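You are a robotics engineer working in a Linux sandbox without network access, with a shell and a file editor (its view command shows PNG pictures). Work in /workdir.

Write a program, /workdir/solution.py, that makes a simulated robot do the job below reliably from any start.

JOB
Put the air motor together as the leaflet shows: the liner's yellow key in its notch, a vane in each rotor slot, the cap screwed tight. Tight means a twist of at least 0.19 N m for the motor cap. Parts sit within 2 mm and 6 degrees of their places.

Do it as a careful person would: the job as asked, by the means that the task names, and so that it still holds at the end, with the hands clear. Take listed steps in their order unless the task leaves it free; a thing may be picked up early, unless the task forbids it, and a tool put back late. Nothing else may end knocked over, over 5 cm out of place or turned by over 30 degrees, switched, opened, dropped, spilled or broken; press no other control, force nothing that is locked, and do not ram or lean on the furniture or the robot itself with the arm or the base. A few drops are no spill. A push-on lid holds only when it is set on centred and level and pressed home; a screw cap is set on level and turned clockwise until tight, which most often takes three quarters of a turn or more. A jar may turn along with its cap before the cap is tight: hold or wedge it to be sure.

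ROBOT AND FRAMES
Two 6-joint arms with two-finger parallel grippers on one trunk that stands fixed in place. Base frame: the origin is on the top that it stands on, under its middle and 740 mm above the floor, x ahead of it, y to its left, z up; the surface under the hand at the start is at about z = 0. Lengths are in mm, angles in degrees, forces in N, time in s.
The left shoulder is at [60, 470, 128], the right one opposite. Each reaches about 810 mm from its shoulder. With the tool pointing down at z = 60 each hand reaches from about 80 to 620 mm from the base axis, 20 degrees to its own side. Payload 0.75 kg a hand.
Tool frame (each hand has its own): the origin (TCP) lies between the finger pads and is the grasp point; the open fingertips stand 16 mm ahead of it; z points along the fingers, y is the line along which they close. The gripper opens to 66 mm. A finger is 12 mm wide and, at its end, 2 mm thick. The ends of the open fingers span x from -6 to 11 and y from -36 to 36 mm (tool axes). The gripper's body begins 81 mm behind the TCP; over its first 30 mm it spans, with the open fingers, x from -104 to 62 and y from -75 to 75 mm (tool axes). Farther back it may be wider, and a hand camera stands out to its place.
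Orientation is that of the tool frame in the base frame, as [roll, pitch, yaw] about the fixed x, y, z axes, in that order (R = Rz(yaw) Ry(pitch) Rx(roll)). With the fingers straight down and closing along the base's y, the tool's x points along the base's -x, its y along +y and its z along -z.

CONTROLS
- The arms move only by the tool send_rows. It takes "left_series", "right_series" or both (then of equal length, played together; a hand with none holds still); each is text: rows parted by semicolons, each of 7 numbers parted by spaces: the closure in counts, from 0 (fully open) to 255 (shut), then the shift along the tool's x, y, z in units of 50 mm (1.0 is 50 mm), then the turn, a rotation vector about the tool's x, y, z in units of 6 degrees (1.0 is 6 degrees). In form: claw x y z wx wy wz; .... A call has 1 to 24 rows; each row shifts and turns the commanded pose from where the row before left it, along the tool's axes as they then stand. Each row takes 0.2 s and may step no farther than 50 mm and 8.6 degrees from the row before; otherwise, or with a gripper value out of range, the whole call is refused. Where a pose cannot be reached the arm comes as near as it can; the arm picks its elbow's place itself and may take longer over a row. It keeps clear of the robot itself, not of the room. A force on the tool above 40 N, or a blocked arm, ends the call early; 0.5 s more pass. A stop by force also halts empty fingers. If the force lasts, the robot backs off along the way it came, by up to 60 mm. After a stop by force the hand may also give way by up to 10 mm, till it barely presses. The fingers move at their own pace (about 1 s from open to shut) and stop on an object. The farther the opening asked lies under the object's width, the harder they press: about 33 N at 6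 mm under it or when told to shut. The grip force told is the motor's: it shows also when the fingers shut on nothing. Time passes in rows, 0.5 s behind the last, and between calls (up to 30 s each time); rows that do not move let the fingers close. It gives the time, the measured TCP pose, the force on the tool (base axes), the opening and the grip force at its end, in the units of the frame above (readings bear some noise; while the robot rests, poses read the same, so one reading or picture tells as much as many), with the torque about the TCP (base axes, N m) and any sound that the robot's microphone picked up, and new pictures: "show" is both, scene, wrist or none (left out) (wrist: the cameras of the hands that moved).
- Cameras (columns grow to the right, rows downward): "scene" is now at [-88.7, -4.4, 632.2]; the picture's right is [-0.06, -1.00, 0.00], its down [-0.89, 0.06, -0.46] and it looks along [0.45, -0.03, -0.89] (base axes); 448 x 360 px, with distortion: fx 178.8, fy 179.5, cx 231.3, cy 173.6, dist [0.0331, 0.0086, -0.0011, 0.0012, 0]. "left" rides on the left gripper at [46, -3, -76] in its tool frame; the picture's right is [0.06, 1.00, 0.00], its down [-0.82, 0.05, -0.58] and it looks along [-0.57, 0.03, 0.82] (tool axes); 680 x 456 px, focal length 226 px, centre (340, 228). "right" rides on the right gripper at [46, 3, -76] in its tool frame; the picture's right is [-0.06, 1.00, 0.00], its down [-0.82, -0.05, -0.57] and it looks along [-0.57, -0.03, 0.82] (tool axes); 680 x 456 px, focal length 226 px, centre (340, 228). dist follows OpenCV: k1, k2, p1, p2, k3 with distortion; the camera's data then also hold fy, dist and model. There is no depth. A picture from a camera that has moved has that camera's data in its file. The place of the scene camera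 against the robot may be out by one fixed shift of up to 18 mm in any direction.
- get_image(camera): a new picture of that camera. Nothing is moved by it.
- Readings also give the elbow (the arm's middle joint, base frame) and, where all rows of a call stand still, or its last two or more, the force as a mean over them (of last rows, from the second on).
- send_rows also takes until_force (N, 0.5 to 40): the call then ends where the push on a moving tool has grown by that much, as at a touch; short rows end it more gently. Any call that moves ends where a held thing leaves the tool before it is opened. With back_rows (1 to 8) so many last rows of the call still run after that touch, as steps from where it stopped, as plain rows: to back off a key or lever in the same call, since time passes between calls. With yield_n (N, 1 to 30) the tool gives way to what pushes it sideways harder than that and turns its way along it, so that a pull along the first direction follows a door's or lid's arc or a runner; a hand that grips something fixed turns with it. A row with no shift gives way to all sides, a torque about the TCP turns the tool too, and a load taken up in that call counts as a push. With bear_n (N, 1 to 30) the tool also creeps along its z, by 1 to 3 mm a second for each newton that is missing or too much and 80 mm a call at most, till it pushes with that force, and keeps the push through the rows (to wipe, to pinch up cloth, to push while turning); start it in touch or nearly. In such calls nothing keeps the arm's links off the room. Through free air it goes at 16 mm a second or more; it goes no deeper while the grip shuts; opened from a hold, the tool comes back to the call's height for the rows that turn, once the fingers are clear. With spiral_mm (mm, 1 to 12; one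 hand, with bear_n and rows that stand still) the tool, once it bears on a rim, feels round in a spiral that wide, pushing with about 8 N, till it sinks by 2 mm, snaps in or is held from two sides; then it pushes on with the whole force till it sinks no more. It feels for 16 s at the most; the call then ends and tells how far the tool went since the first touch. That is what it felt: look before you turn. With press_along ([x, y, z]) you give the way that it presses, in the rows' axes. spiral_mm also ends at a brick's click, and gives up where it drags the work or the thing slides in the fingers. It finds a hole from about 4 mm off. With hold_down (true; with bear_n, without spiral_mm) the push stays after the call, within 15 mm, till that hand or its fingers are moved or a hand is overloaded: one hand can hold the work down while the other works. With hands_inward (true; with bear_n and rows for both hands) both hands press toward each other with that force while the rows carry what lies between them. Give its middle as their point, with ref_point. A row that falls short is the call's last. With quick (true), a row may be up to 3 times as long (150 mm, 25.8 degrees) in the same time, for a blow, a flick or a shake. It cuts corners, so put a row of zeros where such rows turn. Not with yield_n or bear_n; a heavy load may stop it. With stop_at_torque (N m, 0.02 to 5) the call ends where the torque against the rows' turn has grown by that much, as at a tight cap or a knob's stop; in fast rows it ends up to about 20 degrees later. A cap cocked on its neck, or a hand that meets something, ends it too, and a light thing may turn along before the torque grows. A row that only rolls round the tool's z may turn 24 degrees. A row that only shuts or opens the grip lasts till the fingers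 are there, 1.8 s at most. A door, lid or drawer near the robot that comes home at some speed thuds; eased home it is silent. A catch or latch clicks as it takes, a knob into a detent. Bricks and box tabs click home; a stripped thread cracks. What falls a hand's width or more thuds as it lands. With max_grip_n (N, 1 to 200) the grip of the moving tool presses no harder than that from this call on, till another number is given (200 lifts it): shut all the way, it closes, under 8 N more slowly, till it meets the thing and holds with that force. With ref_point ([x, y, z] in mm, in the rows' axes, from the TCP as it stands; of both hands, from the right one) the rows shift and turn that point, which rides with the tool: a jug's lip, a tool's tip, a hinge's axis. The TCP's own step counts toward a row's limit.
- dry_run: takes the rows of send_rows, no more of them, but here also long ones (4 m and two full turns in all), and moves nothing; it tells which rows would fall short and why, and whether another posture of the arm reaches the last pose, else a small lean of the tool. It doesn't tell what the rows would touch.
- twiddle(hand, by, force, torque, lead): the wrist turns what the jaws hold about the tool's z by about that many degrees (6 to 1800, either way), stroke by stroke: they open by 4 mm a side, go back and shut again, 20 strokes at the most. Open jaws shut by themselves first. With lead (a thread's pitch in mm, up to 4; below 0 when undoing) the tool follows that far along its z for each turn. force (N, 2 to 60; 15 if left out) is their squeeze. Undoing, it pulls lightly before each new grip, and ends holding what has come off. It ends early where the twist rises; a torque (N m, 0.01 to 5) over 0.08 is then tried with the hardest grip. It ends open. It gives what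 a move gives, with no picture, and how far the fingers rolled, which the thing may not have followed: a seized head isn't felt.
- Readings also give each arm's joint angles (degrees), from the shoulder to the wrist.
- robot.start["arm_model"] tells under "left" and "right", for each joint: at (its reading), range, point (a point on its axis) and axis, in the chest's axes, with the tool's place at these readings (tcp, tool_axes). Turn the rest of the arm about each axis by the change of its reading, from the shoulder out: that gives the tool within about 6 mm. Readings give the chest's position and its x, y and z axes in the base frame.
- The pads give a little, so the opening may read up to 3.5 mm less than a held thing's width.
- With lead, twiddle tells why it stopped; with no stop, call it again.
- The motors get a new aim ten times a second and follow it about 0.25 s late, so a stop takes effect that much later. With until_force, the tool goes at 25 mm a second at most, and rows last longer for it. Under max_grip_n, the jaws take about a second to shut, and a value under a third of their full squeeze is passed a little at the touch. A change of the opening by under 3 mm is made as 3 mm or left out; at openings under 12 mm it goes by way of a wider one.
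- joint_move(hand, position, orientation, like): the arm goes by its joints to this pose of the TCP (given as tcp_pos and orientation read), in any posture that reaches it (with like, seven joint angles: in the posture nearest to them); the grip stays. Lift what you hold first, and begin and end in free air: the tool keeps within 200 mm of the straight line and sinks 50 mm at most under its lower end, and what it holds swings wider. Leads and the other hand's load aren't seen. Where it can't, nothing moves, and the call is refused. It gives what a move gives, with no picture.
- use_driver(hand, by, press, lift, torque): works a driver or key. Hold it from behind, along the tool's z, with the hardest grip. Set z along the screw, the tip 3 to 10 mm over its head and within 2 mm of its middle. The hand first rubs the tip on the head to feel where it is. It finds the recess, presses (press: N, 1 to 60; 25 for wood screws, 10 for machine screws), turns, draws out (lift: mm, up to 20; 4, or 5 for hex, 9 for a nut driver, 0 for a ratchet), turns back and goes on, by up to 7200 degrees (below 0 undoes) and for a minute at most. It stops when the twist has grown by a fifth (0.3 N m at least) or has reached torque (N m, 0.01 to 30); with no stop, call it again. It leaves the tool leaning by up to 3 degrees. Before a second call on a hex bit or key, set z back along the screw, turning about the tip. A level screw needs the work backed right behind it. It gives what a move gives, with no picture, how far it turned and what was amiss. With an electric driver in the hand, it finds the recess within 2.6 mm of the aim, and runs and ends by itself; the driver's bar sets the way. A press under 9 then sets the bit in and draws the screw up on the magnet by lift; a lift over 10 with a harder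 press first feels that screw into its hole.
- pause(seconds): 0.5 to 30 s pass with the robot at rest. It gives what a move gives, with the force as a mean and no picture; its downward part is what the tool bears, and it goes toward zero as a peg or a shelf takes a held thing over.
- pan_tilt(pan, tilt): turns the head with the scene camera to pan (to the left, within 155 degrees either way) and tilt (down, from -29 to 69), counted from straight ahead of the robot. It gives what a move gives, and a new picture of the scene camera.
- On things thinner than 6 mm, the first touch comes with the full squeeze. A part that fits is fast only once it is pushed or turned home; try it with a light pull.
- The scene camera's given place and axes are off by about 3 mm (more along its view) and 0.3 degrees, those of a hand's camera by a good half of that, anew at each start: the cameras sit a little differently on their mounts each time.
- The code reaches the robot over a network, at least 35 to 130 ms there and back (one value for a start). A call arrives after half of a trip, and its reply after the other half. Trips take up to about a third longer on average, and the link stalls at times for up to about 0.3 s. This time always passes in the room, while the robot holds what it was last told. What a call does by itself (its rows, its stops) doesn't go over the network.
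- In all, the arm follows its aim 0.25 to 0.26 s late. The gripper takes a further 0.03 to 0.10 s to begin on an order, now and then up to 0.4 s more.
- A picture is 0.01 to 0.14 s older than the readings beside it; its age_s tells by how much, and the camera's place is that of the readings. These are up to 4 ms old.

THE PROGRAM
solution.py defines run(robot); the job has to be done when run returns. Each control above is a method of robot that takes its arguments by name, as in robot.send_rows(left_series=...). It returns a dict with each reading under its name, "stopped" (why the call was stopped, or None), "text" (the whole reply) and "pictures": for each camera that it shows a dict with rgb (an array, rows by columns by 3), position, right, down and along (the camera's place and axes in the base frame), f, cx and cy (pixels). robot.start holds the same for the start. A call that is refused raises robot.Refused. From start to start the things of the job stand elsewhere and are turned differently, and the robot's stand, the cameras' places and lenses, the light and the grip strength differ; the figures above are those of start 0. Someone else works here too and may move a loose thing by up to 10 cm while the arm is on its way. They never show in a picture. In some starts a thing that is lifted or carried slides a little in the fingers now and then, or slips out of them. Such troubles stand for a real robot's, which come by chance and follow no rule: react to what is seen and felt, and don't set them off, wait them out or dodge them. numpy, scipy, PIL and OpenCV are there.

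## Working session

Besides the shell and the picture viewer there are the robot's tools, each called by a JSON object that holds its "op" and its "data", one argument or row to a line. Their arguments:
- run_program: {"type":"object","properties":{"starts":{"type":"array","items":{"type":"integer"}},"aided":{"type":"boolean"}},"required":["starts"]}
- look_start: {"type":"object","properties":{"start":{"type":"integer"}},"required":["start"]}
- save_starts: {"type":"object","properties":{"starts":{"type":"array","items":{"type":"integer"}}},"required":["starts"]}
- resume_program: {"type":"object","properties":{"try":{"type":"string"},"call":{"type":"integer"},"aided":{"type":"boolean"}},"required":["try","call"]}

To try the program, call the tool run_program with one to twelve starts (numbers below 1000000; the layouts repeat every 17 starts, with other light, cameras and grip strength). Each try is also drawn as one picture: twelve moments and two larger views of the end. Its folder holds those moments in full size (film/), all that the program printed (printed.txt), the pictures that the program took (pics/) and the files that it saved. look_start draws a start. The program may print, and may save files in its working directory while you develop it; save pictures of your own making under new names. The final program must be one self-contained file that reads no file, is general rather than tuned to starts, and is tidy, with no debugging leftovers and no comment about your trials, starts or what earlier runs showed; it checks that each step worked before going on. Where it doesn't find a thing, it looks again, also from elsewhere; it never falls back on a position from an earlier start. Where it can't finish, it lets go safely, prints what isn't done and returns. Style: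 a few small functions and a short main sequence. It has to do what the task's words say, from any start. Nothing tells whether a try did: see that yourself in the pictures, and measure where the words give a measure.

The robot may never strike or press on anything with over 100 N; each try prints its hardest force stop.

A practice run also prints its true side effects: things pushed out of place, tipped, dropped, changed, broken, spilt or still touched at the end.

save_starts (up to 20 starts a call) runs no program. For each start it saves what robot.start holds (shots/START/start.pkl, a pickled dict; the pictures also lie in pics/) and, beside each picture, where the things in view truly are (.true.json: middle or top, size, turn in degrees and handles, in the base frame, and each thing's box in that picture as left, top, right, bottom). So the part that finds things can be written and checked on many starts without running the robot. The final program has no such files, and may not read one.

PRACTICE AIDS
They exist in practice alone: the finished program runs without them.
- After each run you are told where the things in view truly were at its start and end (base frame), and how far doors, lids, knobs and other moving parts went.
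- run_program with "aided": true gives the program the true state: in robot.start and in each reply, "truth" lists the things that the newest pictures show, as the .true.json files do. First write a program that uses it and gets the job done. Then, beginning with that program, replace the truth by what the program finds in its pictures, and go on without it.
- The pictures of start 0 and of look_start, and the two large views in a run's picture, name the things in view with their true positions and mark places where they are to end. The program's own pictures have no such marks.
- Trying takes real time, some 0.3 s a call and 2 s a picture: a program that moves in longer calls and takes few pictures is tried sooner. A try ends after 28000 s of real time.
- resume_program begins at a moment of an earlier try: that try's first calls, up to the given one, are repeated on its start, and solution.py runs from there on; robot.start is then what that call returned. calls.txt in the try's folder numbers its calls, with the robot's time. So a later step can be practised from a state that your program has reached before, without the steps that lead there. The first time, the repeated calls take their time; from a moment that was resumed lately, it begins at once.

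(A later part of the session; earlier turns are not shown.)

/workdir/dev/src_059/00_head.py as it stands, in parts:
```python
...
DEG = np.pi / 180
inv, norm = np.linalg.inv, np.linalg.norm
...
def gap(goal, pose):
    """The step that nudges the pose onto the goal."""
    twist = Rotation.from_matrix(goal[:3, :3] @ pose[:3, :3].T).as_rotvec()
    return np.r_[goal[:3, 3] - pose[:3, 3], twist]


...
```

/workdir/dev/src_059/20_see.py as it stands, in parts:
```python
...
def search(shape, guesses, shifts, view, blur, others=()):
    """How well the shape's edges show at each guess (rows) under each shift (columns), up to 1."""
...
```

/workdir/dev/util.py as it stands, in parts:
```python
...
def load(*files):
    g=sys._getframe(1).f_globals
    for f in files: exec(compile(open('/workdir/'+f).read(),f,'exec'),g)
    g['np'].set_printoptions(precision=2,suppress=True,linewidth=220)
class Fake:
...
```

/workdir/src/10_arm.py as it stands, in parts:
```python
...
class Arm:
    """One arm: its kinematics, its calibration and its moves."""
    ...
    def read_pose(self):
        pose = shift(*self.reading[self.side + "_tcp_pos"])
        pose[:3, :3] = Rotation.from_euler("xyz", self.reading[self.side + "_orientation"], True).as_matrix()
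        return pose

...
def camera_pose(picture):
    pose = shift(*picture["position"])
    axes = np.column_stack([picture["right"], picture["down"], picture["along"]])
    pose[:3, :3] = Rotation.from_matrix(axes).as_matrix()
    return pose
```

```bash
cd /workdir && cat > dev/starts.py <<'P'
from util import *
load('src/00_head.py','src/10_arm.py','src/20_see.py','src/30_shapes.py')
def trace(*a): pass
import re,os
S={}
for f in glob.glob('shots/*/start.pkl'): S[int(f.split('/')[1])]=f
for f in glob.glob('runs/0[2-6]*/log.pkl'): S.setdefault(int(re.search(r'start(\d+)',f)[1]),f)
R=[]
for s,f in sorted(S.items()):
    try: st=pickle.load(open(f,'rb'))
    except Exception: continue
    st=st[0] if isinstance(st,tuple) else st
    if st['clock']>0: continue
    row=[s,*st['left_tcp_pos'],*st['right_tcp_pos'],*st['head pan, tilt']]
    for side in('left','right'):
        A=Arm(Fake(st),side); g=inv(A.read_pose())@camera_pose(st['pictures'][side]); d=gap(A.mount,g)
        row+=[A.aim[2]/DEG,A.aim[4]/DEG,norm(d[:3]),*A.white]
    R.append(row)
R=np.array(R);print(len(R));print(R.min(0));print(np.median(R,0));print(R.max(0))
print(R[np.argsort(np.minimum(R[:,9],R[:,15]))[:5]])
print(R[np.argsort(R[:,2]-R[:,5])[:4]])
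print(R[np.argsort(-np.maximum(R[:,11],R[:,17]))[:4]])
print(R[np.argsort(np.minimum(R[:,13],R[:,19]))[:4]])
P
python3 dev/starts.py
```

```text
170
[   0.    258.8    65.9   241.5   268.   -470.5   204.1   -31.2    48.3    45.52   92.51    0.54  105.    106.    101.     10.     85.32    0.34   91.     99.     95.  ]
[ 213.5   318.85  223.7   271.05  338.   -142.7   242.05   -2.85   61.45   79.89  100.69    2.29  129.    130.    131.     67.32   99.4     2.17  129.5   130.    132.  ]
[1039.    406.4   484.1   364.4   397.1   -11.1   312.8    18.8    68.8   102.85  116.37    6.84  190.    189.    198.     99.13  122.3     6.09  183.    181.    193.  ]
[[295.   355.8  220.3  243.3  351.7  -43.7  241.7   -6.3   68.8   79.69  95.06   5.36 177.   186.   190.    10.   122.3    3.23 160.   162.   163.  ]
 [215.   347.5  318.8  280.7  351.6  -44.8  241.2    1.1   68.8   86.3   99.71   1.17 140.   139.   142.    15.2  119.91   2.74 134.   131.   130.  ]
 [268.   348.1  231.9  244.1  351.9  -45.9  243.5   10.5   57.3   83.    94.33   2.97 113.   110.   107.    18.01 118.36   0.91 113.   112.   109.  ]
 [180.   304.   287.8  315.4  290.2  -11.1  241.     5.6   68.8   82.09 106.33   1.81 144.   154.   161.    22.23 116.36   1.22 158.   170.   176.  ]
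 [115.   341.5  242.7  271.   351.2  -48.4  242.1    4.2   56.5   80.05  99.09   1.68 155.   156.   155.    22.28 116.52   0.6  152.   154.   153.  ]]
[[ 151.    340.5    97.9   241.5   271.9  -101.9   283.3   -20.6    60.6    54.14  102.86    6.32  141.    142.    137.     58.17  106.81    4.11  110.    114.    112.  ]
 [1036.    265.8   115.4   289.3   275.7   -89.8   289.2    -8.     60.3    61.81  106.2     0.88  121.    121.    121.     51.47  109.86    2.61  151.    150.    156.  ]
 [ 219.    276.2    88.9   278.3   332.   -124.6   242.5   -19.8    64.3    54.67  107.24    2.9   117.    114.    111.     64.09   99.41    2.03  102.    105.    104.  ]
 [1020.    327.5   135.1   242.8   344.6   -80.4   242.4     8.     62.5    67.75   98.27    2.21  124.    118.    114.     46.16  105.99    2.13  135.    136.    136.  ]]
[[  29.    283.2   374.4   338.    395.8  -470.2   204.4    -1.1    63.8    87.34  111.16    6.84  115.    113.    108.     99.09   85.4     1.91  103.     99.     95.  ]
 [ 151.    340.5    97.9   241.5   271.9  -101.9   283.3   -20.6    60.6    54.14  102.86    6.32  141.    142.    137.     58.17  106.81    4.11  110.    114.    112.  ]
 [ 262.    329.3   132.3   243.    319.   -155.1   272.1   -10.9    57.8    66.69   98.55    6.13  146.    144.    143.     67.31  102.19    2.2   164.    165.    162.  ]
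 [ 111.    329.7   130.4   242.8   336.1  -112.2   242.8    -5.6    54.8    66.05   98.83    2.03  134.    132.    130.     59.66  100.89    6.09  127.    129.    128.  ]]
[[  29.    283.2   374.4   338.    395.8  -470.2   204.4    -1.1    63.8    87.34  111.16    6.84  115.    113.    108.     99.09   85.4     1.91  103.     99.     95.  ]
 [  16.    325.6   140.2   243.2   316.8  -158.4   243.    -11.8    57.4    69.34   97.77    2.85  126.    121.    112.     75.09   96.25    2.6    91.     99.     97.  ]
 [ 183.    304.3   182.    243.4   343.    -87.7   241.4    -0.7    58.3    82.16   94.48    3.29  130.    127.    121.     49.67  104.64    3.04  107.    103.     99.  ]
 [1022.    282.6    65.9   274.3   304.4  -181.    243.6   -12.3    62.7    45.52  110.19    2.86  121.    121.    117.     81.94   94.46    2.72   99.    103.    103.  ]]
```

```bash
cd /workdir && cat >> dev/starts.py <<'P'
N=R[R[:,0]>=1000]
for name,k in (('pan',7),('tilt',8),('Lz',3),('Rz',6),('Lwhite',13),('Rwhite',19),('Lmount',11),('Rmount',17),('Relbow',15)):
    o=np.argsort(N[:,k]); print(name,[(int(N[i,0]),int(N[i,0])%17,float(round(N[i,k],1))) for i in (*o[:2],*o[-2:])])
P
python3 dev/starts.py | tail -9; cp solution.py dev/final_064.py
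```

```text
pan [(1035, 15, -31.2), (1039, 2, -27.4), (1003, 0, 10.5), (1038, 1, 15.8)]
tilt [(1026, 6, 49.8), (1027, 7, 53.2), (1028, 8, 68.8), (1024, 4, 68.8)]
Lz [(1001, 15, 242.0), (1005, 2, 242.0), (1038, 1, 338.7), (1030, 10, 348.8)]
Rz [(1032, 12, 204.2), (1015, 12, 204.4), (1036, 16, 289.2), (1003, 0, 291.0)]
Lwhite [(1024, 4, 106.0), (1035, 15, 107.0), (1032, 12, 181.0), (1015, 12, 189.0)]
Rwhite [(1022, 2, 103.0), (1014, 11, 109.0), (1038, 1, 154.0), (1016, 13, 159.0)]
Lmount [(1018, 15, 0.7), (1028, 8, 0.8), (1012, 9, 3.5), (1033, 13, 4.5)]
Rmount [(1031, 11, 0.3), (1035, 15, 0.4), (1005, 2, 4.3), (1025, 5, 4.7)]
Relbow [(1014, 11, 32.9), (1038, 1, 33.0), (1028, 8, 99.1), (1008, 5, 99.1)]
```

{"op": "run_program", "data": {
  "starts": [295,1035,1039,1038,1026,1024,1015,1022,1030,1036,1025,1014]
}}

```text
start 295: the program ran to its end; ended at 767 s after 700 calls; force stops 0; side effects: none; picture: runs/067_start295/film.png
truly, at the start (base frame, mm): slotted rotor middle [199.0, 95.0, 27.0], turned 108.0 degrees; rotor vane middle [293.0, 258.0, 21.0], turned 34.0 degrees; rotor vane middle [313.0, 228.0, 21.0], turned 34.0 degrees; rotor vane middle [333.0, 198.0, 21.0], turned 34.0 degrees; rotor vane middle [353.0, 168.0, 21.0], turned 34.0 degrees; cylinder liner middle [276.0, 62.0, 17.0], turned 50.0 degrees; brass end plate middle [173.0, -191.0, 5.0], turned 0.0 degrees; motor cap middle [185.0, -286.0, 22.0], turned 93.0 degrees; leaflet middle [503.0, -124.0, 133.0], turned -93.0 degrees; vane block middle [305.0, 241.0, 8.0], turned -56.0 degrees; notebook middle [625.0, 430.0, 7.0], turned -84.0 degrees
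truly, at the end (base frame, mm): slotted rotor middle [295.0, -50.0, 79.0], turned 78.0 degrees; rotor vane middle [283.0, -48.0, 79.0], turned -14.0 degrees; rotor vane middle [292.0, -62.0, 79.0], turned -103.0 degrees; rotor vane middle [298.0, -38.0, 79.0], turned -102.0 degrees; rotor vane middle [307.0, -53.0, 79.0], turned -13.0 degrees; cylinder liner middle [293.0, -50.0, 79.0], turned -88.0 degrees; brass end plate middle [295.0, -50.0, 101.0], turned -19.0 degrees; motor cap middle [295.0, -50.0, 89.0], turned 93.0 degrees; vane block middle [309.0, 235.0, 8.0], turned -56.0 degrees; leaflet middle [503.0, -124.0, 133.0], turned -93.0 degrees; notebook middle [625.0, 430.0, 7.0], turned -84.0 degrees; torch middle [665.0, -520.0, 22.0], turned -105.0 degrees
The air motor is together and its cap is tight.

start 1035: the program ran to its end; ended at 987 s after 813 calls; force stops 0; side effects: none; picture: runs/067_start1035/film.png
truly, at the start (base frame, mm): slotted rotor middle [316.0, 52.0, 27.0], turned 176.0 degrees; cylinder liner middle [220.0, -241.0, 17.0], turned -12.0 degrees; brass end plate middle [307.0, -207.0, 5.0], turned -165.0 degrees; motor cap middle [229.0, -517.0, 22.0], turned 76.0 degrees; leaflet middle [504.0, -205.0, 133.0], turned -77.0 degrees; vane block middle [129.0, 160.0, 8.0], turned -116.0 degrees; notebook middle [575.0, 380.0, 7.0], turned -84.0 degrees
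truly, at the end (base frame, mm): slotted rotor middle [245.0, -100.0, 79.0], turned 56.0 degrees; rotor vane middle [252.0, -90.0, 79.0], turned -126.0 degrees; rotor vane middle [254.0, -107.0, 79.0], turned -34.0 degrees; cylinder liner middle [243.0, -100.0, 79.0], turned -88.0 degrees; brass end plate middle [245.0, -100.0, 101.0], turned -119.0 degrees; motor cap middle [245.0, -100.0, 89.0], turned 153.0 degrees; leaflet middle [504.0, -206.0, 133.0], turned -77.0 degrees; notebook middle [575.0, 380.0, 7.0], turned -84.0 degrees; vane block middle [129.0, 158.0, 8.0], turned -116.0 degrees; torch middle [615.0, -570.0, 22.0], turned -105.0 degrees
Trouble: the right arm was stopped in row 4 (right hand): the held thing left the tool; the commanded pose is now the measured one.
Trouble: the rotor is not where it was.
The air motor is together and its cap is tight.

start 1039: the program ran to its end; ended at 839 s after 738 calls; force stops 0; side effects: none; picture: runs/067_start1039/film.png
truly, at the start (base frame, mm): slotted rotor middle [443.0, -28.0, 27.0], turned -49.0 degrees; rotor vane middle [391.0, 139.0, 21.0], turned 29.0 degrees; rotor vane middle [409.0, 107.0, 21.0], turned 29.0 degrees; rotor vane middle [426.0, 76.0, 21.0], turned 29.0 degrees; rotor vane middle [444.0, 44.0, 21.0], turned 29.0 degrees; cylinder liner middle [172.0, -275.0, 17.0], turned 147.0 degrees; brass end plate middle [372.0, -284.0, 5.0], turned -154.0 degrees; motor cap middle [271.0, -120.0, 22.0], turned -136.0 degrees; vane block middle [401.0, 121.0, 8.0], turned -61.0 degrees; leaflet middle [635.0, -113.0, 133.0], turned -89.0 degrees
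truly, at the end (base frame, mm): slotted rotor middle [295.0, 0.0, 79.0], turned -21.0 degrees; rotor vane middle [290.0, -11.0, 79.0], turned -112.0 degrees; rotor vane middle [299.0, 11.0, 79.0], turned -113.0 degrees; rotor vane middle [306.0, -4.0, 79.0], turned -21.0 degrees; rotor vane middle [284.0, 5.0, 79.0], turned -23.0 degrees; cylinder liner middle [293.0, 0.0, 79.0], turned -90.0 degrees; brass end plate middle [295.0, 1.0, 101.0], turned -124.0 degrees; motor cap middle [295.0, 0.0, 89.0], turned -134.0 degrees; vane block middle [402.0, 120.0, 8.0], turned -61.0 degrees; notebook middle [625.0, 480.0, 7.0], turned -84.0 degrees; torch middle [665.0, -470.0, 22.0], turned -105.0 degrees
The air motor is together and its cap is tight.

start 1038: the program ran to its end; ended at 855 s after 738 calls; force stops 0; side effects: none; picture: runs/067_start1038/film.png
truly, at the start (base frame, mm): slotted rotor middle [151.0, 203.0, 27.0], turned -105.0 degrees; rotor vane middle [254.0, 269.0, 21.0], turned 11.0 degrees; rotor vane middle [261.0, 234.0, 21.0], turned 11.0 degrees; rotor vane middle [268.0, 199.0, 21.0], turned 11.0 degrees; rotor vane middle [275.0, 163.0, 21.0], turned 11.0 degrees; cylinder liner middle [277.0, -75.0, 17.0], turned 13.0 degrees; brass end plate middle [327.0, -175.0, 5.0], turned 75.0 degrees; motor cap middle [426.0, -54.0, 22.0], turned 71.0 degrees; vane block middle [258.0, 250.0, 8.0], turned -79.0 degrees; leaflet middle [654.0, 153.0, 133.0], turned -90.0 degrees
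truly, at the end (base frame, mm): slotted rotor middle [345.0, 50.0, 79.0], turned -84.0 degrees; rotor vane middle [346.0, 38.0, 79.0], turned -83.0 degrees; rotor vane middle [357.0, 51.0, 79.0], turned 4.0 degrees; rotor vane middle [344.0, 63.0, 79.0], turned -86.0 degrees; rotor vane middle [333.0, 49.0, 79.0], turned 3.0 degrees; cylinder liner middle [343.0, 50.0, 79.0], turned -88.0 degrees; motor cap middle [345.0, 50.0, 89.0], turned 87.0 degrees; vane block middle [258.0, 254.0, 8.0], turned -79.0 degrees
The air motor is together and its cap is tight.

start 1026: the program ran to its end; ended at 749 s after 656 calls; force stops 0; side effects: none; picture: runs/067_start1026/film.png
truly, at the start (base frame, mm): slotted rotor middle [199.0, 95.0, 27.0], turned 108.0 degrees; rotor vane middle [313.0, 228.0, 21.0], turned 34.0 degrees; rotor vane middle [333.0, 198.0, 21.0], turned 34.0 degrees; rotor vane middle [353.0, 168.0, 21.0], turned 34.0 degrees; cylinder liner middle [276.0, 62.0, 17.0], turned 50.0 degrees; brass end plate middle [173.0, -191.0, 5.0], turned 0.0 degrees; motor cap middle [185.0, -286.0, 22.0], turned 93.0 degrees; leaflet middle [503.0, -124.0, 133.0], turned -93.0 degrees; vane block middle [305.0, 241.0, 8.0], turned -56.0 degrees; notebook middle [625.0, 430.0, 7.0], turned -84.0 degrees
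truly, at the end (base frame, mm): slotted rotor middle [295.0, -50.0, 79.0], turned 76.0 degrees; rotor vane middle [292.0, -61.0, 79.0], turned -108.0 degrees; rotor vane middle [284.0, -47.0, 79.0], turned -14.0 degrees; rotor vane middle [298.0, -38.0, 79.0], turned -104.0 degrees; rotor vane middle [307.0, -53.0, 79.0], turned -14.0 degrees; cylinder liner middle [293.0, -50.0, 79.0], turned -92.0 degrees; brass end plate middle [295.0, -50.0, 101.0], turned -15.0 degrees; motor cap middle [295.0, -50.0, 89.0], turned 93.0 degrees; vane block middle [306.0, 239.0, 8.0], turned -56.0 degrees; leaflet middle [503.0, -124.0, 133.0], turned -93.0 degrees; notebook middle [625.0, 430.0, 7.0], turned -84.0 degrees; torch middle [665.0, -520.0, 22.0], turned -105.0 degrees
The air motor is together and its cap is tight.

start 1024: the program ran to its end; ended at 900 s after 806 calls; force stops 0; side effects: none; picture: runs/067_start1024/film.png
truly, at the start (base frame, mm): slotted rotor middle [244.0, -9.0, 27.0], turned -23.0 degrees; rotor vane middle [283.0, 151.0, 21.0], turned -28.0 degrees; rotor vane middle [266.0, 119.0, 21.0], turned -28.0 degrees; rotor vane middle [249.0, 88.0, 21.0], turned -28.0 degrees; rotor vane middle [232.0, 56.0, 21.0], turned -28.0 degrees; cylinder liner middle [305.0, -244.0, 17.0], turned -145.0 degrees; brass end plate middle [372.0, -40.0, 5.0], turned 87.0 degrees; motor cap middle [85.0, -75.0, 22.0], turned 102.0 degrees; vane block middle [273.0, 133.0, 8.0], turned -118.0 degrees; leaflet middle [538.0, 8.0, 133.0], turned -84.0 degrees; notebook middle [525.0, 380.0, 7.0], turned -84.0 degrees
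truly, at the end (base frame, mm): slotted rotor middle [195.0, -100.0, 79.0], turned 158.0 degrees; rotor vane middle [184.0, -95.0, 79.0], turned -23.0 degrees; rotor vane middle [190.0, -111.0, 79.0], turned -114.0 degrees; rotor vane middle [206.0, -105.0, 79.0], turned -22.0 degrees; rotor vane middle [200.0, -88.0, 79.0], turned 65.0 degrees; cylinder liner middle [193.0, -100.0, 79.0], turned -89.0 degrees; brass end plate middle [195.0, -100.0, 101.0], turned 71.0 degrees; motor cap middle [195.0, -100.0, 89.0], turned 116.0 degrees; notebook middle [525.0, 380.0, 7.0], turned -84.0 degrees; vane block middle [276.0, 136.0, 8.0], turned -118.0 degrees; torch middle [565.0, -570.0, 22.0], turned -105.0 degrees
Trouble: the rotor is not where it was.
The air motor is together and its cap is tight.

start 1015: the program ran to its end; ended at 849 s after 753 calls; force stops 0; side effects: none; picture: runs/067_start1015/film.png
truly, at the start (base frame, mm): slotted rotor middle [336.0, 315.0, 27.0], turned 17.0 degrees; cylinder liner middle [116.0, 36.0, 17.0], turned -154.0 degrees; brass end plate middle [115.0, -242.0, 5.0], turned 148.0 degrees; motor cap middle [337.0, -267.0, 22.0], turned -109.0 degrees; torch middle [615.0, -470.0, 22.0], turned -105.0 degrees; vane block middle [182.0, 291.0, 8.0], turned -95.0 degrees; notebook middle [575.0, 480.0, 7.0], turned -84.0 degrees
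truly, at the end (base frame, mm): slotted rotor middle [245.0, 0.0, 79.0], turned -17.0 degrees; rotor vane middle [249.0, 12.0, 79.0], turned 73.0 degrees; rotor vane middle [256.0, -3.0, 79.0], turned -18.0 degrees; rotor vane middle [234.0, 3.0, 79.0], turned -17.0 degrees; rotor vane middle [241.0, -12.0, 79.0], turned -106.0 degrees; cylinder liner middle [243.0, 0.0, 79.0], turned -89.0 degrees; brass end plate middle [245.0, 1.0, 101.0], turned 148.0 degrees; motor cap middle [245.0, 0.0, 89.0], turned -49.0 degrees; vane block middle [184.0, 289.0, 8.0], turned -95.0 degrees; notebook middle [575.0, 480.0, 7.0], turned -84.0 degrees; torch middle [615.0, -470.0, 22.0], turned -105.0 degrees; leaflet middle [438.0, 18.0, 133.0], turned -97.0 degrees
Trouble: the vane does not go in.
The air motor is together and its cap is tight.

start 1022: the program ran to its end; ended at 924 s after 789 calls; force stops 0; side effects: none; picture: runs/067_start1022/film.png
truly, at the start (base frame, mm): slotted rotor middle [443.0, -28.0, 27.0], turned -49.0 degrees; rotor vane middle [391.0, 139.0, 21.0], turned 29.0 degrees; rotor vane middle [409.0, 107.0, 21.0], turned 29.0 degrees; rotor vane middle [426.0, 76.0, 21.0], turned 29.0 degrees; rotor vane middle [444.0, 44.0, 21.0], turned 29.0 degrees; cylinder liner middle [172.0, -275.0, 17.0], turned 147.0 degrees; brass end plate middle [372.0, -284.0, 5.0], turned -154.0 degrees; motor cap middle [271.0, -120.0, 22.0], turned -136.0 degrees; vane block middle [401.0, 121.0, 8.0], turned -61.0 degrees; leaflet middle [635.0, -113.0, 133.0], turned -89.0 degrees
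truly, at the end (base frame, mm): slotted rotor middle [295.0, 0.0, 79.0], turned -22.0 degrees; rotor vane middle [300.0, 11.0, 79.0], turned -113.0 degrees; rotor vane middle [284.0, 5.0, 79.0], turned -23.0 degrees; rotor vane middle [306.0, -5.0, 79.0], turned -22.0 degrees; rotor vane middle [290.0, -11.0, 79.0], turned -113.0 degrees; cylinder liner middle [293.0, 0.0, 79.0], turned -90.0 degrees; motor cap middle [295.0, 0.0, 89.0], turned -134.0 degrees; vane block middle [400.0, 122.0, 8.0], turned -61.0 degrees; notebook middle [625.0, 480.0, 7.0], turned -84.0 degrees; torch middle [665.0, -470.0, 22.0], turned -105.0 degrees
The air motor is together and its cap is tight.

start 1030: the program ran to its end; ended at 779 s after 672 calls; force stops 0; side effects: none; picture: runs/067_start1030/film.png
truly, at the start (base frame, mm): slotted rotor middle [334.0, 109.0, 27.0], turned -27.0 degrees; cylinder liner middle [138.0, 21.0, 17.0], turned 159.0 degrees; brass end plate middle [332.0, 8.0, 5.0], turned -1.0 degrees; motor cap middle [113.0, -235.0, 22.0], turned -28.0 degrees; torch middle [615.0, -470.0, 22.0], turned -105.0 degrees; vane block middle [115.0, 258.0, 8.0], turned -99.0 degrees
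truly, at the end (base frame, mm): slotted rotor middle [245.0, 0.0, 79.0], turned -30.0 degrees; cylinder liner middle [244.0, 0.0, 79.0], turned -90.0 degrees; brass end plate middle [245.0, 1.0, 101.0], turned 15.0 degrees; motor cap middle [245.0, 0.0, 89.0], turned -21.0 degrees; vane block middle [115.0, 256.0, 8.0], turned -99.0 degrees; notebook middle [575.0, 480.0, 7.0], turned -84.0 degrees; torch middle [615.0, -470.0, 22.0], turned -105.0 degrees
The air motor is together and its cap is tight.

start 1036: the program ran to its end; ended at 963 s after 827 calls; force stops 0; side effects: none; picture: runs/067_start1036/film.png
truly, at the start (base frame, mm): slotted rotor middle [385.0, -35.0, 17.0], turned -88.0 degrees; rotor vane middle [336.0, 177.0, 21.0], turned -24.0 degrees; rotor vane middle [321.0, 144.0, 21.0], turned -24.0 degrees; rotor vane middle [307.0, 111.0, 21.0], turned -24.0 degrees; rotor vane middle [292.0, 78.0, 21.0], turned -24.0 degrees; cylinder liner middle [282.0, -226.0, 17.0], turned -107.0 degrees; brass end plate middle [169.0, -65.0, 5.0], turned -60.0 degrees; motor cap middle [298.0, -349.0, 22.0], turned 172.0 degrees; vane block middle [328.0, 159.0, 8.0], turned -114.0 degrees; leaflet middle [559.0, -133.0, 133.0], turned -106.0 degrees
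truly, at the end (base frame, mm): brass end plate middle [294.0, -100.0, 101.0], turned -74.0 degrees; motor cap middle [295.0, -100.0, 89.0], turned -174.0 degrees; vane block middle [330.0, 166.0, 8.0], turned -114.0 degrees; notebook middle [625.0, 380.0, 7.0], turned -84.0 degrees; leaflet middle [559.0, -133.0, 133.0], turned -106.0 degrees
Trouble: the cap is not where it was.
The air motor is together and its cap is tight.

start 1025: the program ran to its end; ended at 735 s after 656 calls; force stops 0; side effects: none; picture: runs/067_start1025/film.png
truly, at the start (base frame, mm): slotted rotor middle [279.0, 244.0, 27.0], turned -103.0 degrees; rotor vane middle [202.0, 184.0, 21.0], turned 14.0 degrees; rotor vane middle [211.0, 149.0, 21.0], turned 14.0 degrees; cylinder liner middle [196.0, -361.0, 17.0], turned -84.0 degrees; brass end plate middle [179.0, -71.0, 5.0], turned -18.0 degrees; motor cap middle [30.0, 103.0, 22.0], turned 80.0 degrees; torch middle [565.0, -420.0, 22.0], turned -105.0 degrees; vane block middle [189.0, 235.0, 8.0], turned -76.0 degrees; notebook middle [525.0, 530.0, 7.0], turned -84.0 degrees; masking tape middle [565.0, -820.0, 13.0], turned -90.0 degrees
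truly, at the end (base frame, mm): slotted rotor middle [195.0, 50.0, 79.0], turned -123.0 degrees; brass end plate middle [195.0, 49.0, 101.0], turned -4.0 degrees; motor cap middle [195.0, 50.0, 89.0], turned -56.0 degrees; vane block middle [189.0, 237.0, 8.0], turned -76.0 degrees; torch middle [565.0, -420.0, 22.0], turned -105.0 degrees; notebook middle [525.0, 530.0, 7.0], turned -84.0 degrees
The air motor is together and its cap is tight.

start 1014: the program ran to its end; ended at 761 s after 675 calls; force stops 0; side effects: none; picture: runs/067_start1014/film.png
truly, at the start (base frame, mm): slotted rotor middle [101.0, 123.0, 27.0], turned 143.0 degrees; rotor vane middle [252.0, 236.0, 21.0], turned 35.0 degrees; rotor vane middle [272.0, 206.0, 21.0], turned 35.0 degrees; rotor vane middle [293.0, 177.0, 21.0], turned 35.0 degrees; rotor vane middle [314.0, 147.0, 21.0], turned 35.0 degrees; cylinder liner middle [335.0, -30.0, 17.0], turned 65.0 degrees; brass end plate middle [264.0, -210.0, 5.0], turned 107.0 degrees; motor cap middle [194.0, -78.0, 22.0], turned -23.0 degrees; leaflet middle [559.0, 25.0, 133.0], turned -84.0 degrees; vane block middle [263.0, 219.0, 8.0], turned -55.0 degrees
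truly, at the end (base frame, mm): slotted rotor middle [245.0, 50.0, 79.0], turned 159.0 degrees; brass end plate middle [245.0, 51.0, 101.0], turned 124.0 degrees; motor cap middle [245.0, 50.0, 89.0], turned 16.0 degrees; vane block middle [263.0, 220.0, 8.0], turned -55.0 degrees; notebook middle [575.0, 530.0, 7.0], turned -84.0 degrees; torch middle [615.0, -420.0, 22.0], turned -105.0 degrees
The air motor is together and its cap is tight.
```

```bash
cd /workdir && python3 dev/overm.py 064
```

```text
(no output)
```

```bash
cd /workdir && python3 dev/overm.py 067; sed -n 1,60p runs/067_start1035/calls.txt | tail -3; ls runs/067_start1035/pics | grep png | tr '\n' ' '
```

```text
295 476:[13.4 12.7 12.7 12. ] 515:[12.7 12.1 12.4 12.3]
1014 470:[12.7 11.9 12.7 12.1]
1015 519:[12.6 11.6 12.6 11.6] 557:[12.4 11.2 11.8 11.5]
1022 473:[13.3 11.8 11.7 12.6] 510:[12.2 11.9 11.7 13. ] 552:[12.  11.7 11.9 13. ] 594:[11.8 11.8 12.  11.9]
1024 506:[12.8 12.6 11.5 13. ] 522:[13.2 12.2 11.5 13. ] 529:[13.4 12.6 11.6 13.1] 568:[12.5 12.3 11.7 13.2] 605:[12.3 12.4 12.1 11.9]
1025 453:[12.6 11.6 12.3 12.6]
1026 462:[12.5 11.6 11.8 12.3]
1030 453:[12.5 12.2 12.3 11.8]
1035 591:[13.3 12.3 11.9 11.6] 627:[12.1 12.3 11.9 11.7]
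1036 587:[11.9 11.6 12.  11.6]
1038 464:[13.3 13.2 12.4 11.7] 503:[12.3 12.4 11.8 13.1] 547:[12.  12.2 12.2 12.2]
1039 475:[11.6 11.6 12.1 13. ] 522:[11.7 11.4 12.  11.9]
58 98.5 s send_rows
59 100.0 s send_rows
60 103.8 s joint_move
000_left.png 000_right.png 000_scene.png 003_scene.png 005_left.png 008_left.png 010_left.png 013_left.png 015_left.png 018_left.png 023_right.png 025_right.png 028_right.png 030_right.png 033_right.png 035_right.png 040_left.png 043_left.png 045_left.png 047_left.png 051_right.png 054_right.png 056_right.png 058_right.png 061_scene.png 066_left.png 071_left.png 076_left.png 085_right.png 094_right.png 113_right.png 119_left.png 121_left.png 123_left.png 125_left.png 129_right.png 131_right.png 133_right.png 136_right.png 138_scene.png 143_right.png 147_right.png 152_right.png 162_left.png 165_left.png 167_left.png 169_left.png 172_right.png 175_right.png 177_right.png 179_right.png 181_scene.png 185_left.png 190_left.png 194_left.png 200_left.png 207_left.png 227_left.png 232_left.png 239_left.png 246_left.png 258_left.png 261_scene.png 265_right.png 269_right.png 273_right.png 279_right.png 287_right.png 302_right.png 306_right.png 315_right.png 333_right.png 337_scene.png 341_left.png 348_left.png 362_left.png 367_left.png 374_left.png 392_left.png 395_scene.png 399_left.png 406_left.png 419_left.png 424_left.png 431_left.png 434_left.png 440_left.png 443_left.png 451_left.png 467_left.png 470_scene.png 474_right.png 482_right.png 495_right.png 500_right.png 508_right.png 525_right.png 528_scene.png 532_right.png 539_right.png 556_right.png 561_right.png 569_right.png 585_right.png 591_right.png 595_right.png 627_right.png 628_scene.png 633_right.png 637_right.png 641_right.png 646_right.png 654_right.png 669_right.png 673_right.png 681_right.png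 694_right.png 698_scene.png 702_right.png 706_right.png 710_right.png 715_right.png 722_right.png 735_right.png 739_right.png 748_right.png 766_right.png 
```

```bash
cd /workdir && python3 - <<'P'
import cv2,numpy as np,glob
d='runs/067_start1035/pics/'
ims=[]
for n in ('061_scene','085_right','094_right','113_right','138_scene','143_right','152_right','181_scene','185_left'):
    im=cv2.resize(cv2.imread(d+n+'.png'),(453,304));cv2.putText(im,n,(3,14),0,.5,(0,255,255),1);ims.append(im)
cv2.imwrite('view/a.png',np.vstack([np.hstack(ims[i:i+3]) for i in (0,3,6)]))
P
```

```text
(no output)
```

View /workdir/view/a.png

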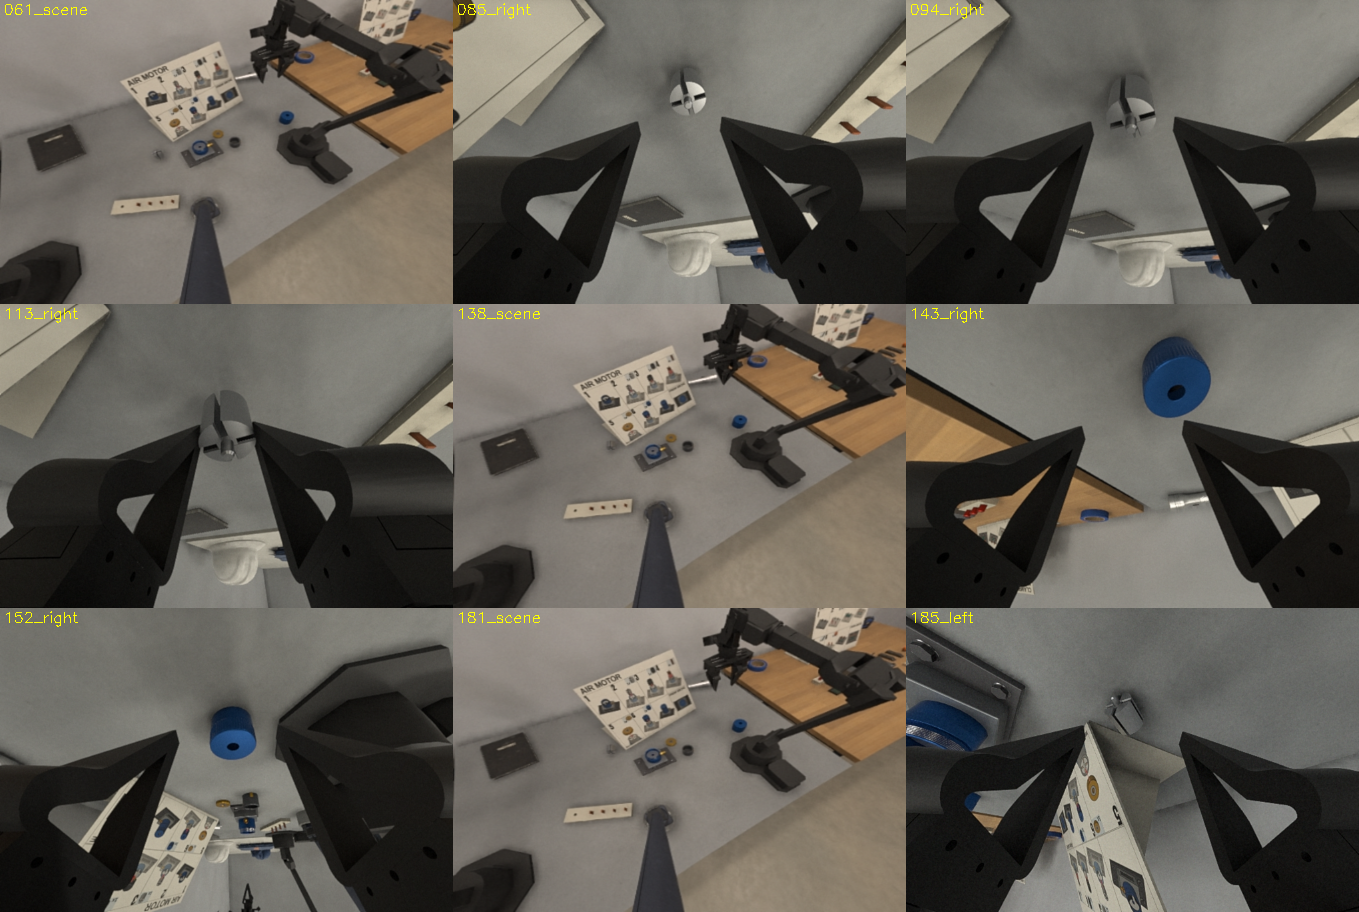

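```bash
cd /workdir && python3 - <<'P'
import ast,re,builtins
src=open('solution.py').read();t=ast.parse(src)
defs=set()
for n in ast.walk(t):
    if isinstance(n,(ast.FunctionDef,ast.ClassDef)): defs.add(n.name)
for n in t.body:
    if isinstance(n,ast.Assign):
        for x in n.targets: defs|={y.id for y in ast.walk(x) if isinstance(y,ast.Name)}
    if isinstance(n,(ast.Import,ast.ImportFrom)): defs|={(a.asname or a.name) for a in n.names}
print('used once:',[d for d in defs if len(re.findall(r'\b'+d+r'\b',src))<2])
for f in ast.walk(t):
    if isinstance(f,ast.FunctionDef):
        st={n.id for n in ast.walk(f) if isinstance(n,ast.Name) and isinstance(n.ctx,ast.Store)}|{a.arg for a in f.args.args}
        ld={n.id for n in ast.walk(f) if isinstance(n,ast.Name) and isinstance(n.ctx,ast.Load)}
        if st-ld-{'_','self'}: print('unused in',f.name,st-ld-{'_','self'})
        if f.end_lineno-f.lineno>22: print('long',f.name,f.end_lineno-f.lineno)
print([l for l in src.splitlines() if re.search(r'open\(|truth|pickle|start \d|trial|debug|print\(',l)])
P
grep -n -B0 -A0 '#' solution.py | grep -v -- '-----' | cut -c1-150; grep -c '' solution.py; python3 - <<'P'
s=open('/workdir/solution.py').read();print(repr(s[-80:]), s.count('\n\n\n\n'))
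P
```

```text
used once: ['__iter__']
unused in block_edges {'eye'}
['            print(f"Trouble: {trouble}.")', '        print("Not done: " + ", ".join(step[0] for step in steps) + ".")', '        print("The air motor is together and its cap is tight.")']
--
--
93:        self.senses = np.array([-self.sign, 1, 1, -self.sign, 1, -self.sign])  # in which the robot counts its joints
--
95:        self.bias = np.zeros(12)  # joint offsets, shift of the base, turn of the camera
--
98:        self.sightings = []  # of the housing, for the calibration
99:        self.snags = []  # postures in which the current step ran into trouble
--
--
268:GREY, TINT, RED = 0, 1, 2  # a picture's channels: brightness (the table's is 1), blue - red, red - green
269:FAR_FIT = 6, 5, 4, 3, 2, 1.5, 1.5  # how far off, in pixels, edges are sought in each round of a fit
--
271:# A shape gives its edges as seen from an eye, is made of tubes (bore, radius, bottom, top) and boxes (half length,
272:# half width, bottom, top), and has poses in which it rests. The fingers span its width at the height of its hold.
--
--
478:BLUE, WARM, BROWN, DARK, EITHER = (TINT, -1), (TINT, 1), (RED, -1), (GREY, 1), (GREY, 0)  # inside an edge
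--
480:ECCENTRIC = 1.6  # the liner's bore lies off its middle, away from the key
--
482:VANE_HOME, VANE_TOP = 11.5, 42.8  # on the rotor: how far out a vane's middle belongs, and how high its top lies
483:FLOOR, RIM, LINER_TOP, CAP_ON = 62.1, 75.0, 96.1, 72.0  # heights in the housing
--
586:BEHIND = shift(600)  # the middle of the wall's box, from the housing: the wall looks just like the table
--
--
606:SIGHTS = (0, 20, 130), (50, 25, 90), (-50, 25, 90), (80, 10, 70), (0, 0, 70), (-80, 10, 70)  # turn, lean, distance
--
--
701:LOOKOUTS = (400, 0), (270, 0), (140, 0), (140, -25)  # the hand's x and lean
702:POCKETS = shift(0, np.array([-89, -53.5, -18, 18, 53.5, 89]), 4)  # where vanes may stand in their block
--
711:        self.misses = []  # where it was looked for in vain
712:        self.turned = 0.0  # how far it has been screwed on
--
727:        self.heights = np.zeros(CELLS.shape[:2])  # how high unknown things may stand in each cell
--
--
859:PAD = shift(3.5, 0, 15)  # where the fingertips touch, in the tool's frame
860:RUN_UP, NEAR = (1.2, 4.3, 4.6), (0.35, 1.2, 2.2)  # degrees that base, shoulder and elbow still have to go
861:AWKWARD = 10  # an effort above which a part is first moved to a better spot
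862:HANDY = ((np.abs(norm(np.abs(CELLS) - [60, 470, 0], axis=-1) - 370) < 110)  # cells at an easy distance from a shoulder
--
945:    hidden = np.minimum((wrapped(yaws) / (55 * DEG)) ** 4, 12) * (shape is LINER)  # its key should face the camera
--
--
1136:    if shape is not VANE:  # a vane shows edge-on, which tells no more than where its end is
--
--
--
1225:ENTRY = {"rotor": 9.8, "liner": 33.5, "vane": 33.4, "end plate": 9.2, "cap": 34}  # how far above its seat a part enters
1226:RELEASE = {"rotor": 0, "liner": 0, "vane": 14, "end plate": 0, "cap": -1}  # and how far above it the fingers open
--
1232:    if thing.shape is ROTOR:  # slots aslant to the arm that brings the vanes, so that it can lean along each
--
--
--
1514
'".")\n    else:\n        print("The air motor is together and its cap is tight.")\n' 0
```

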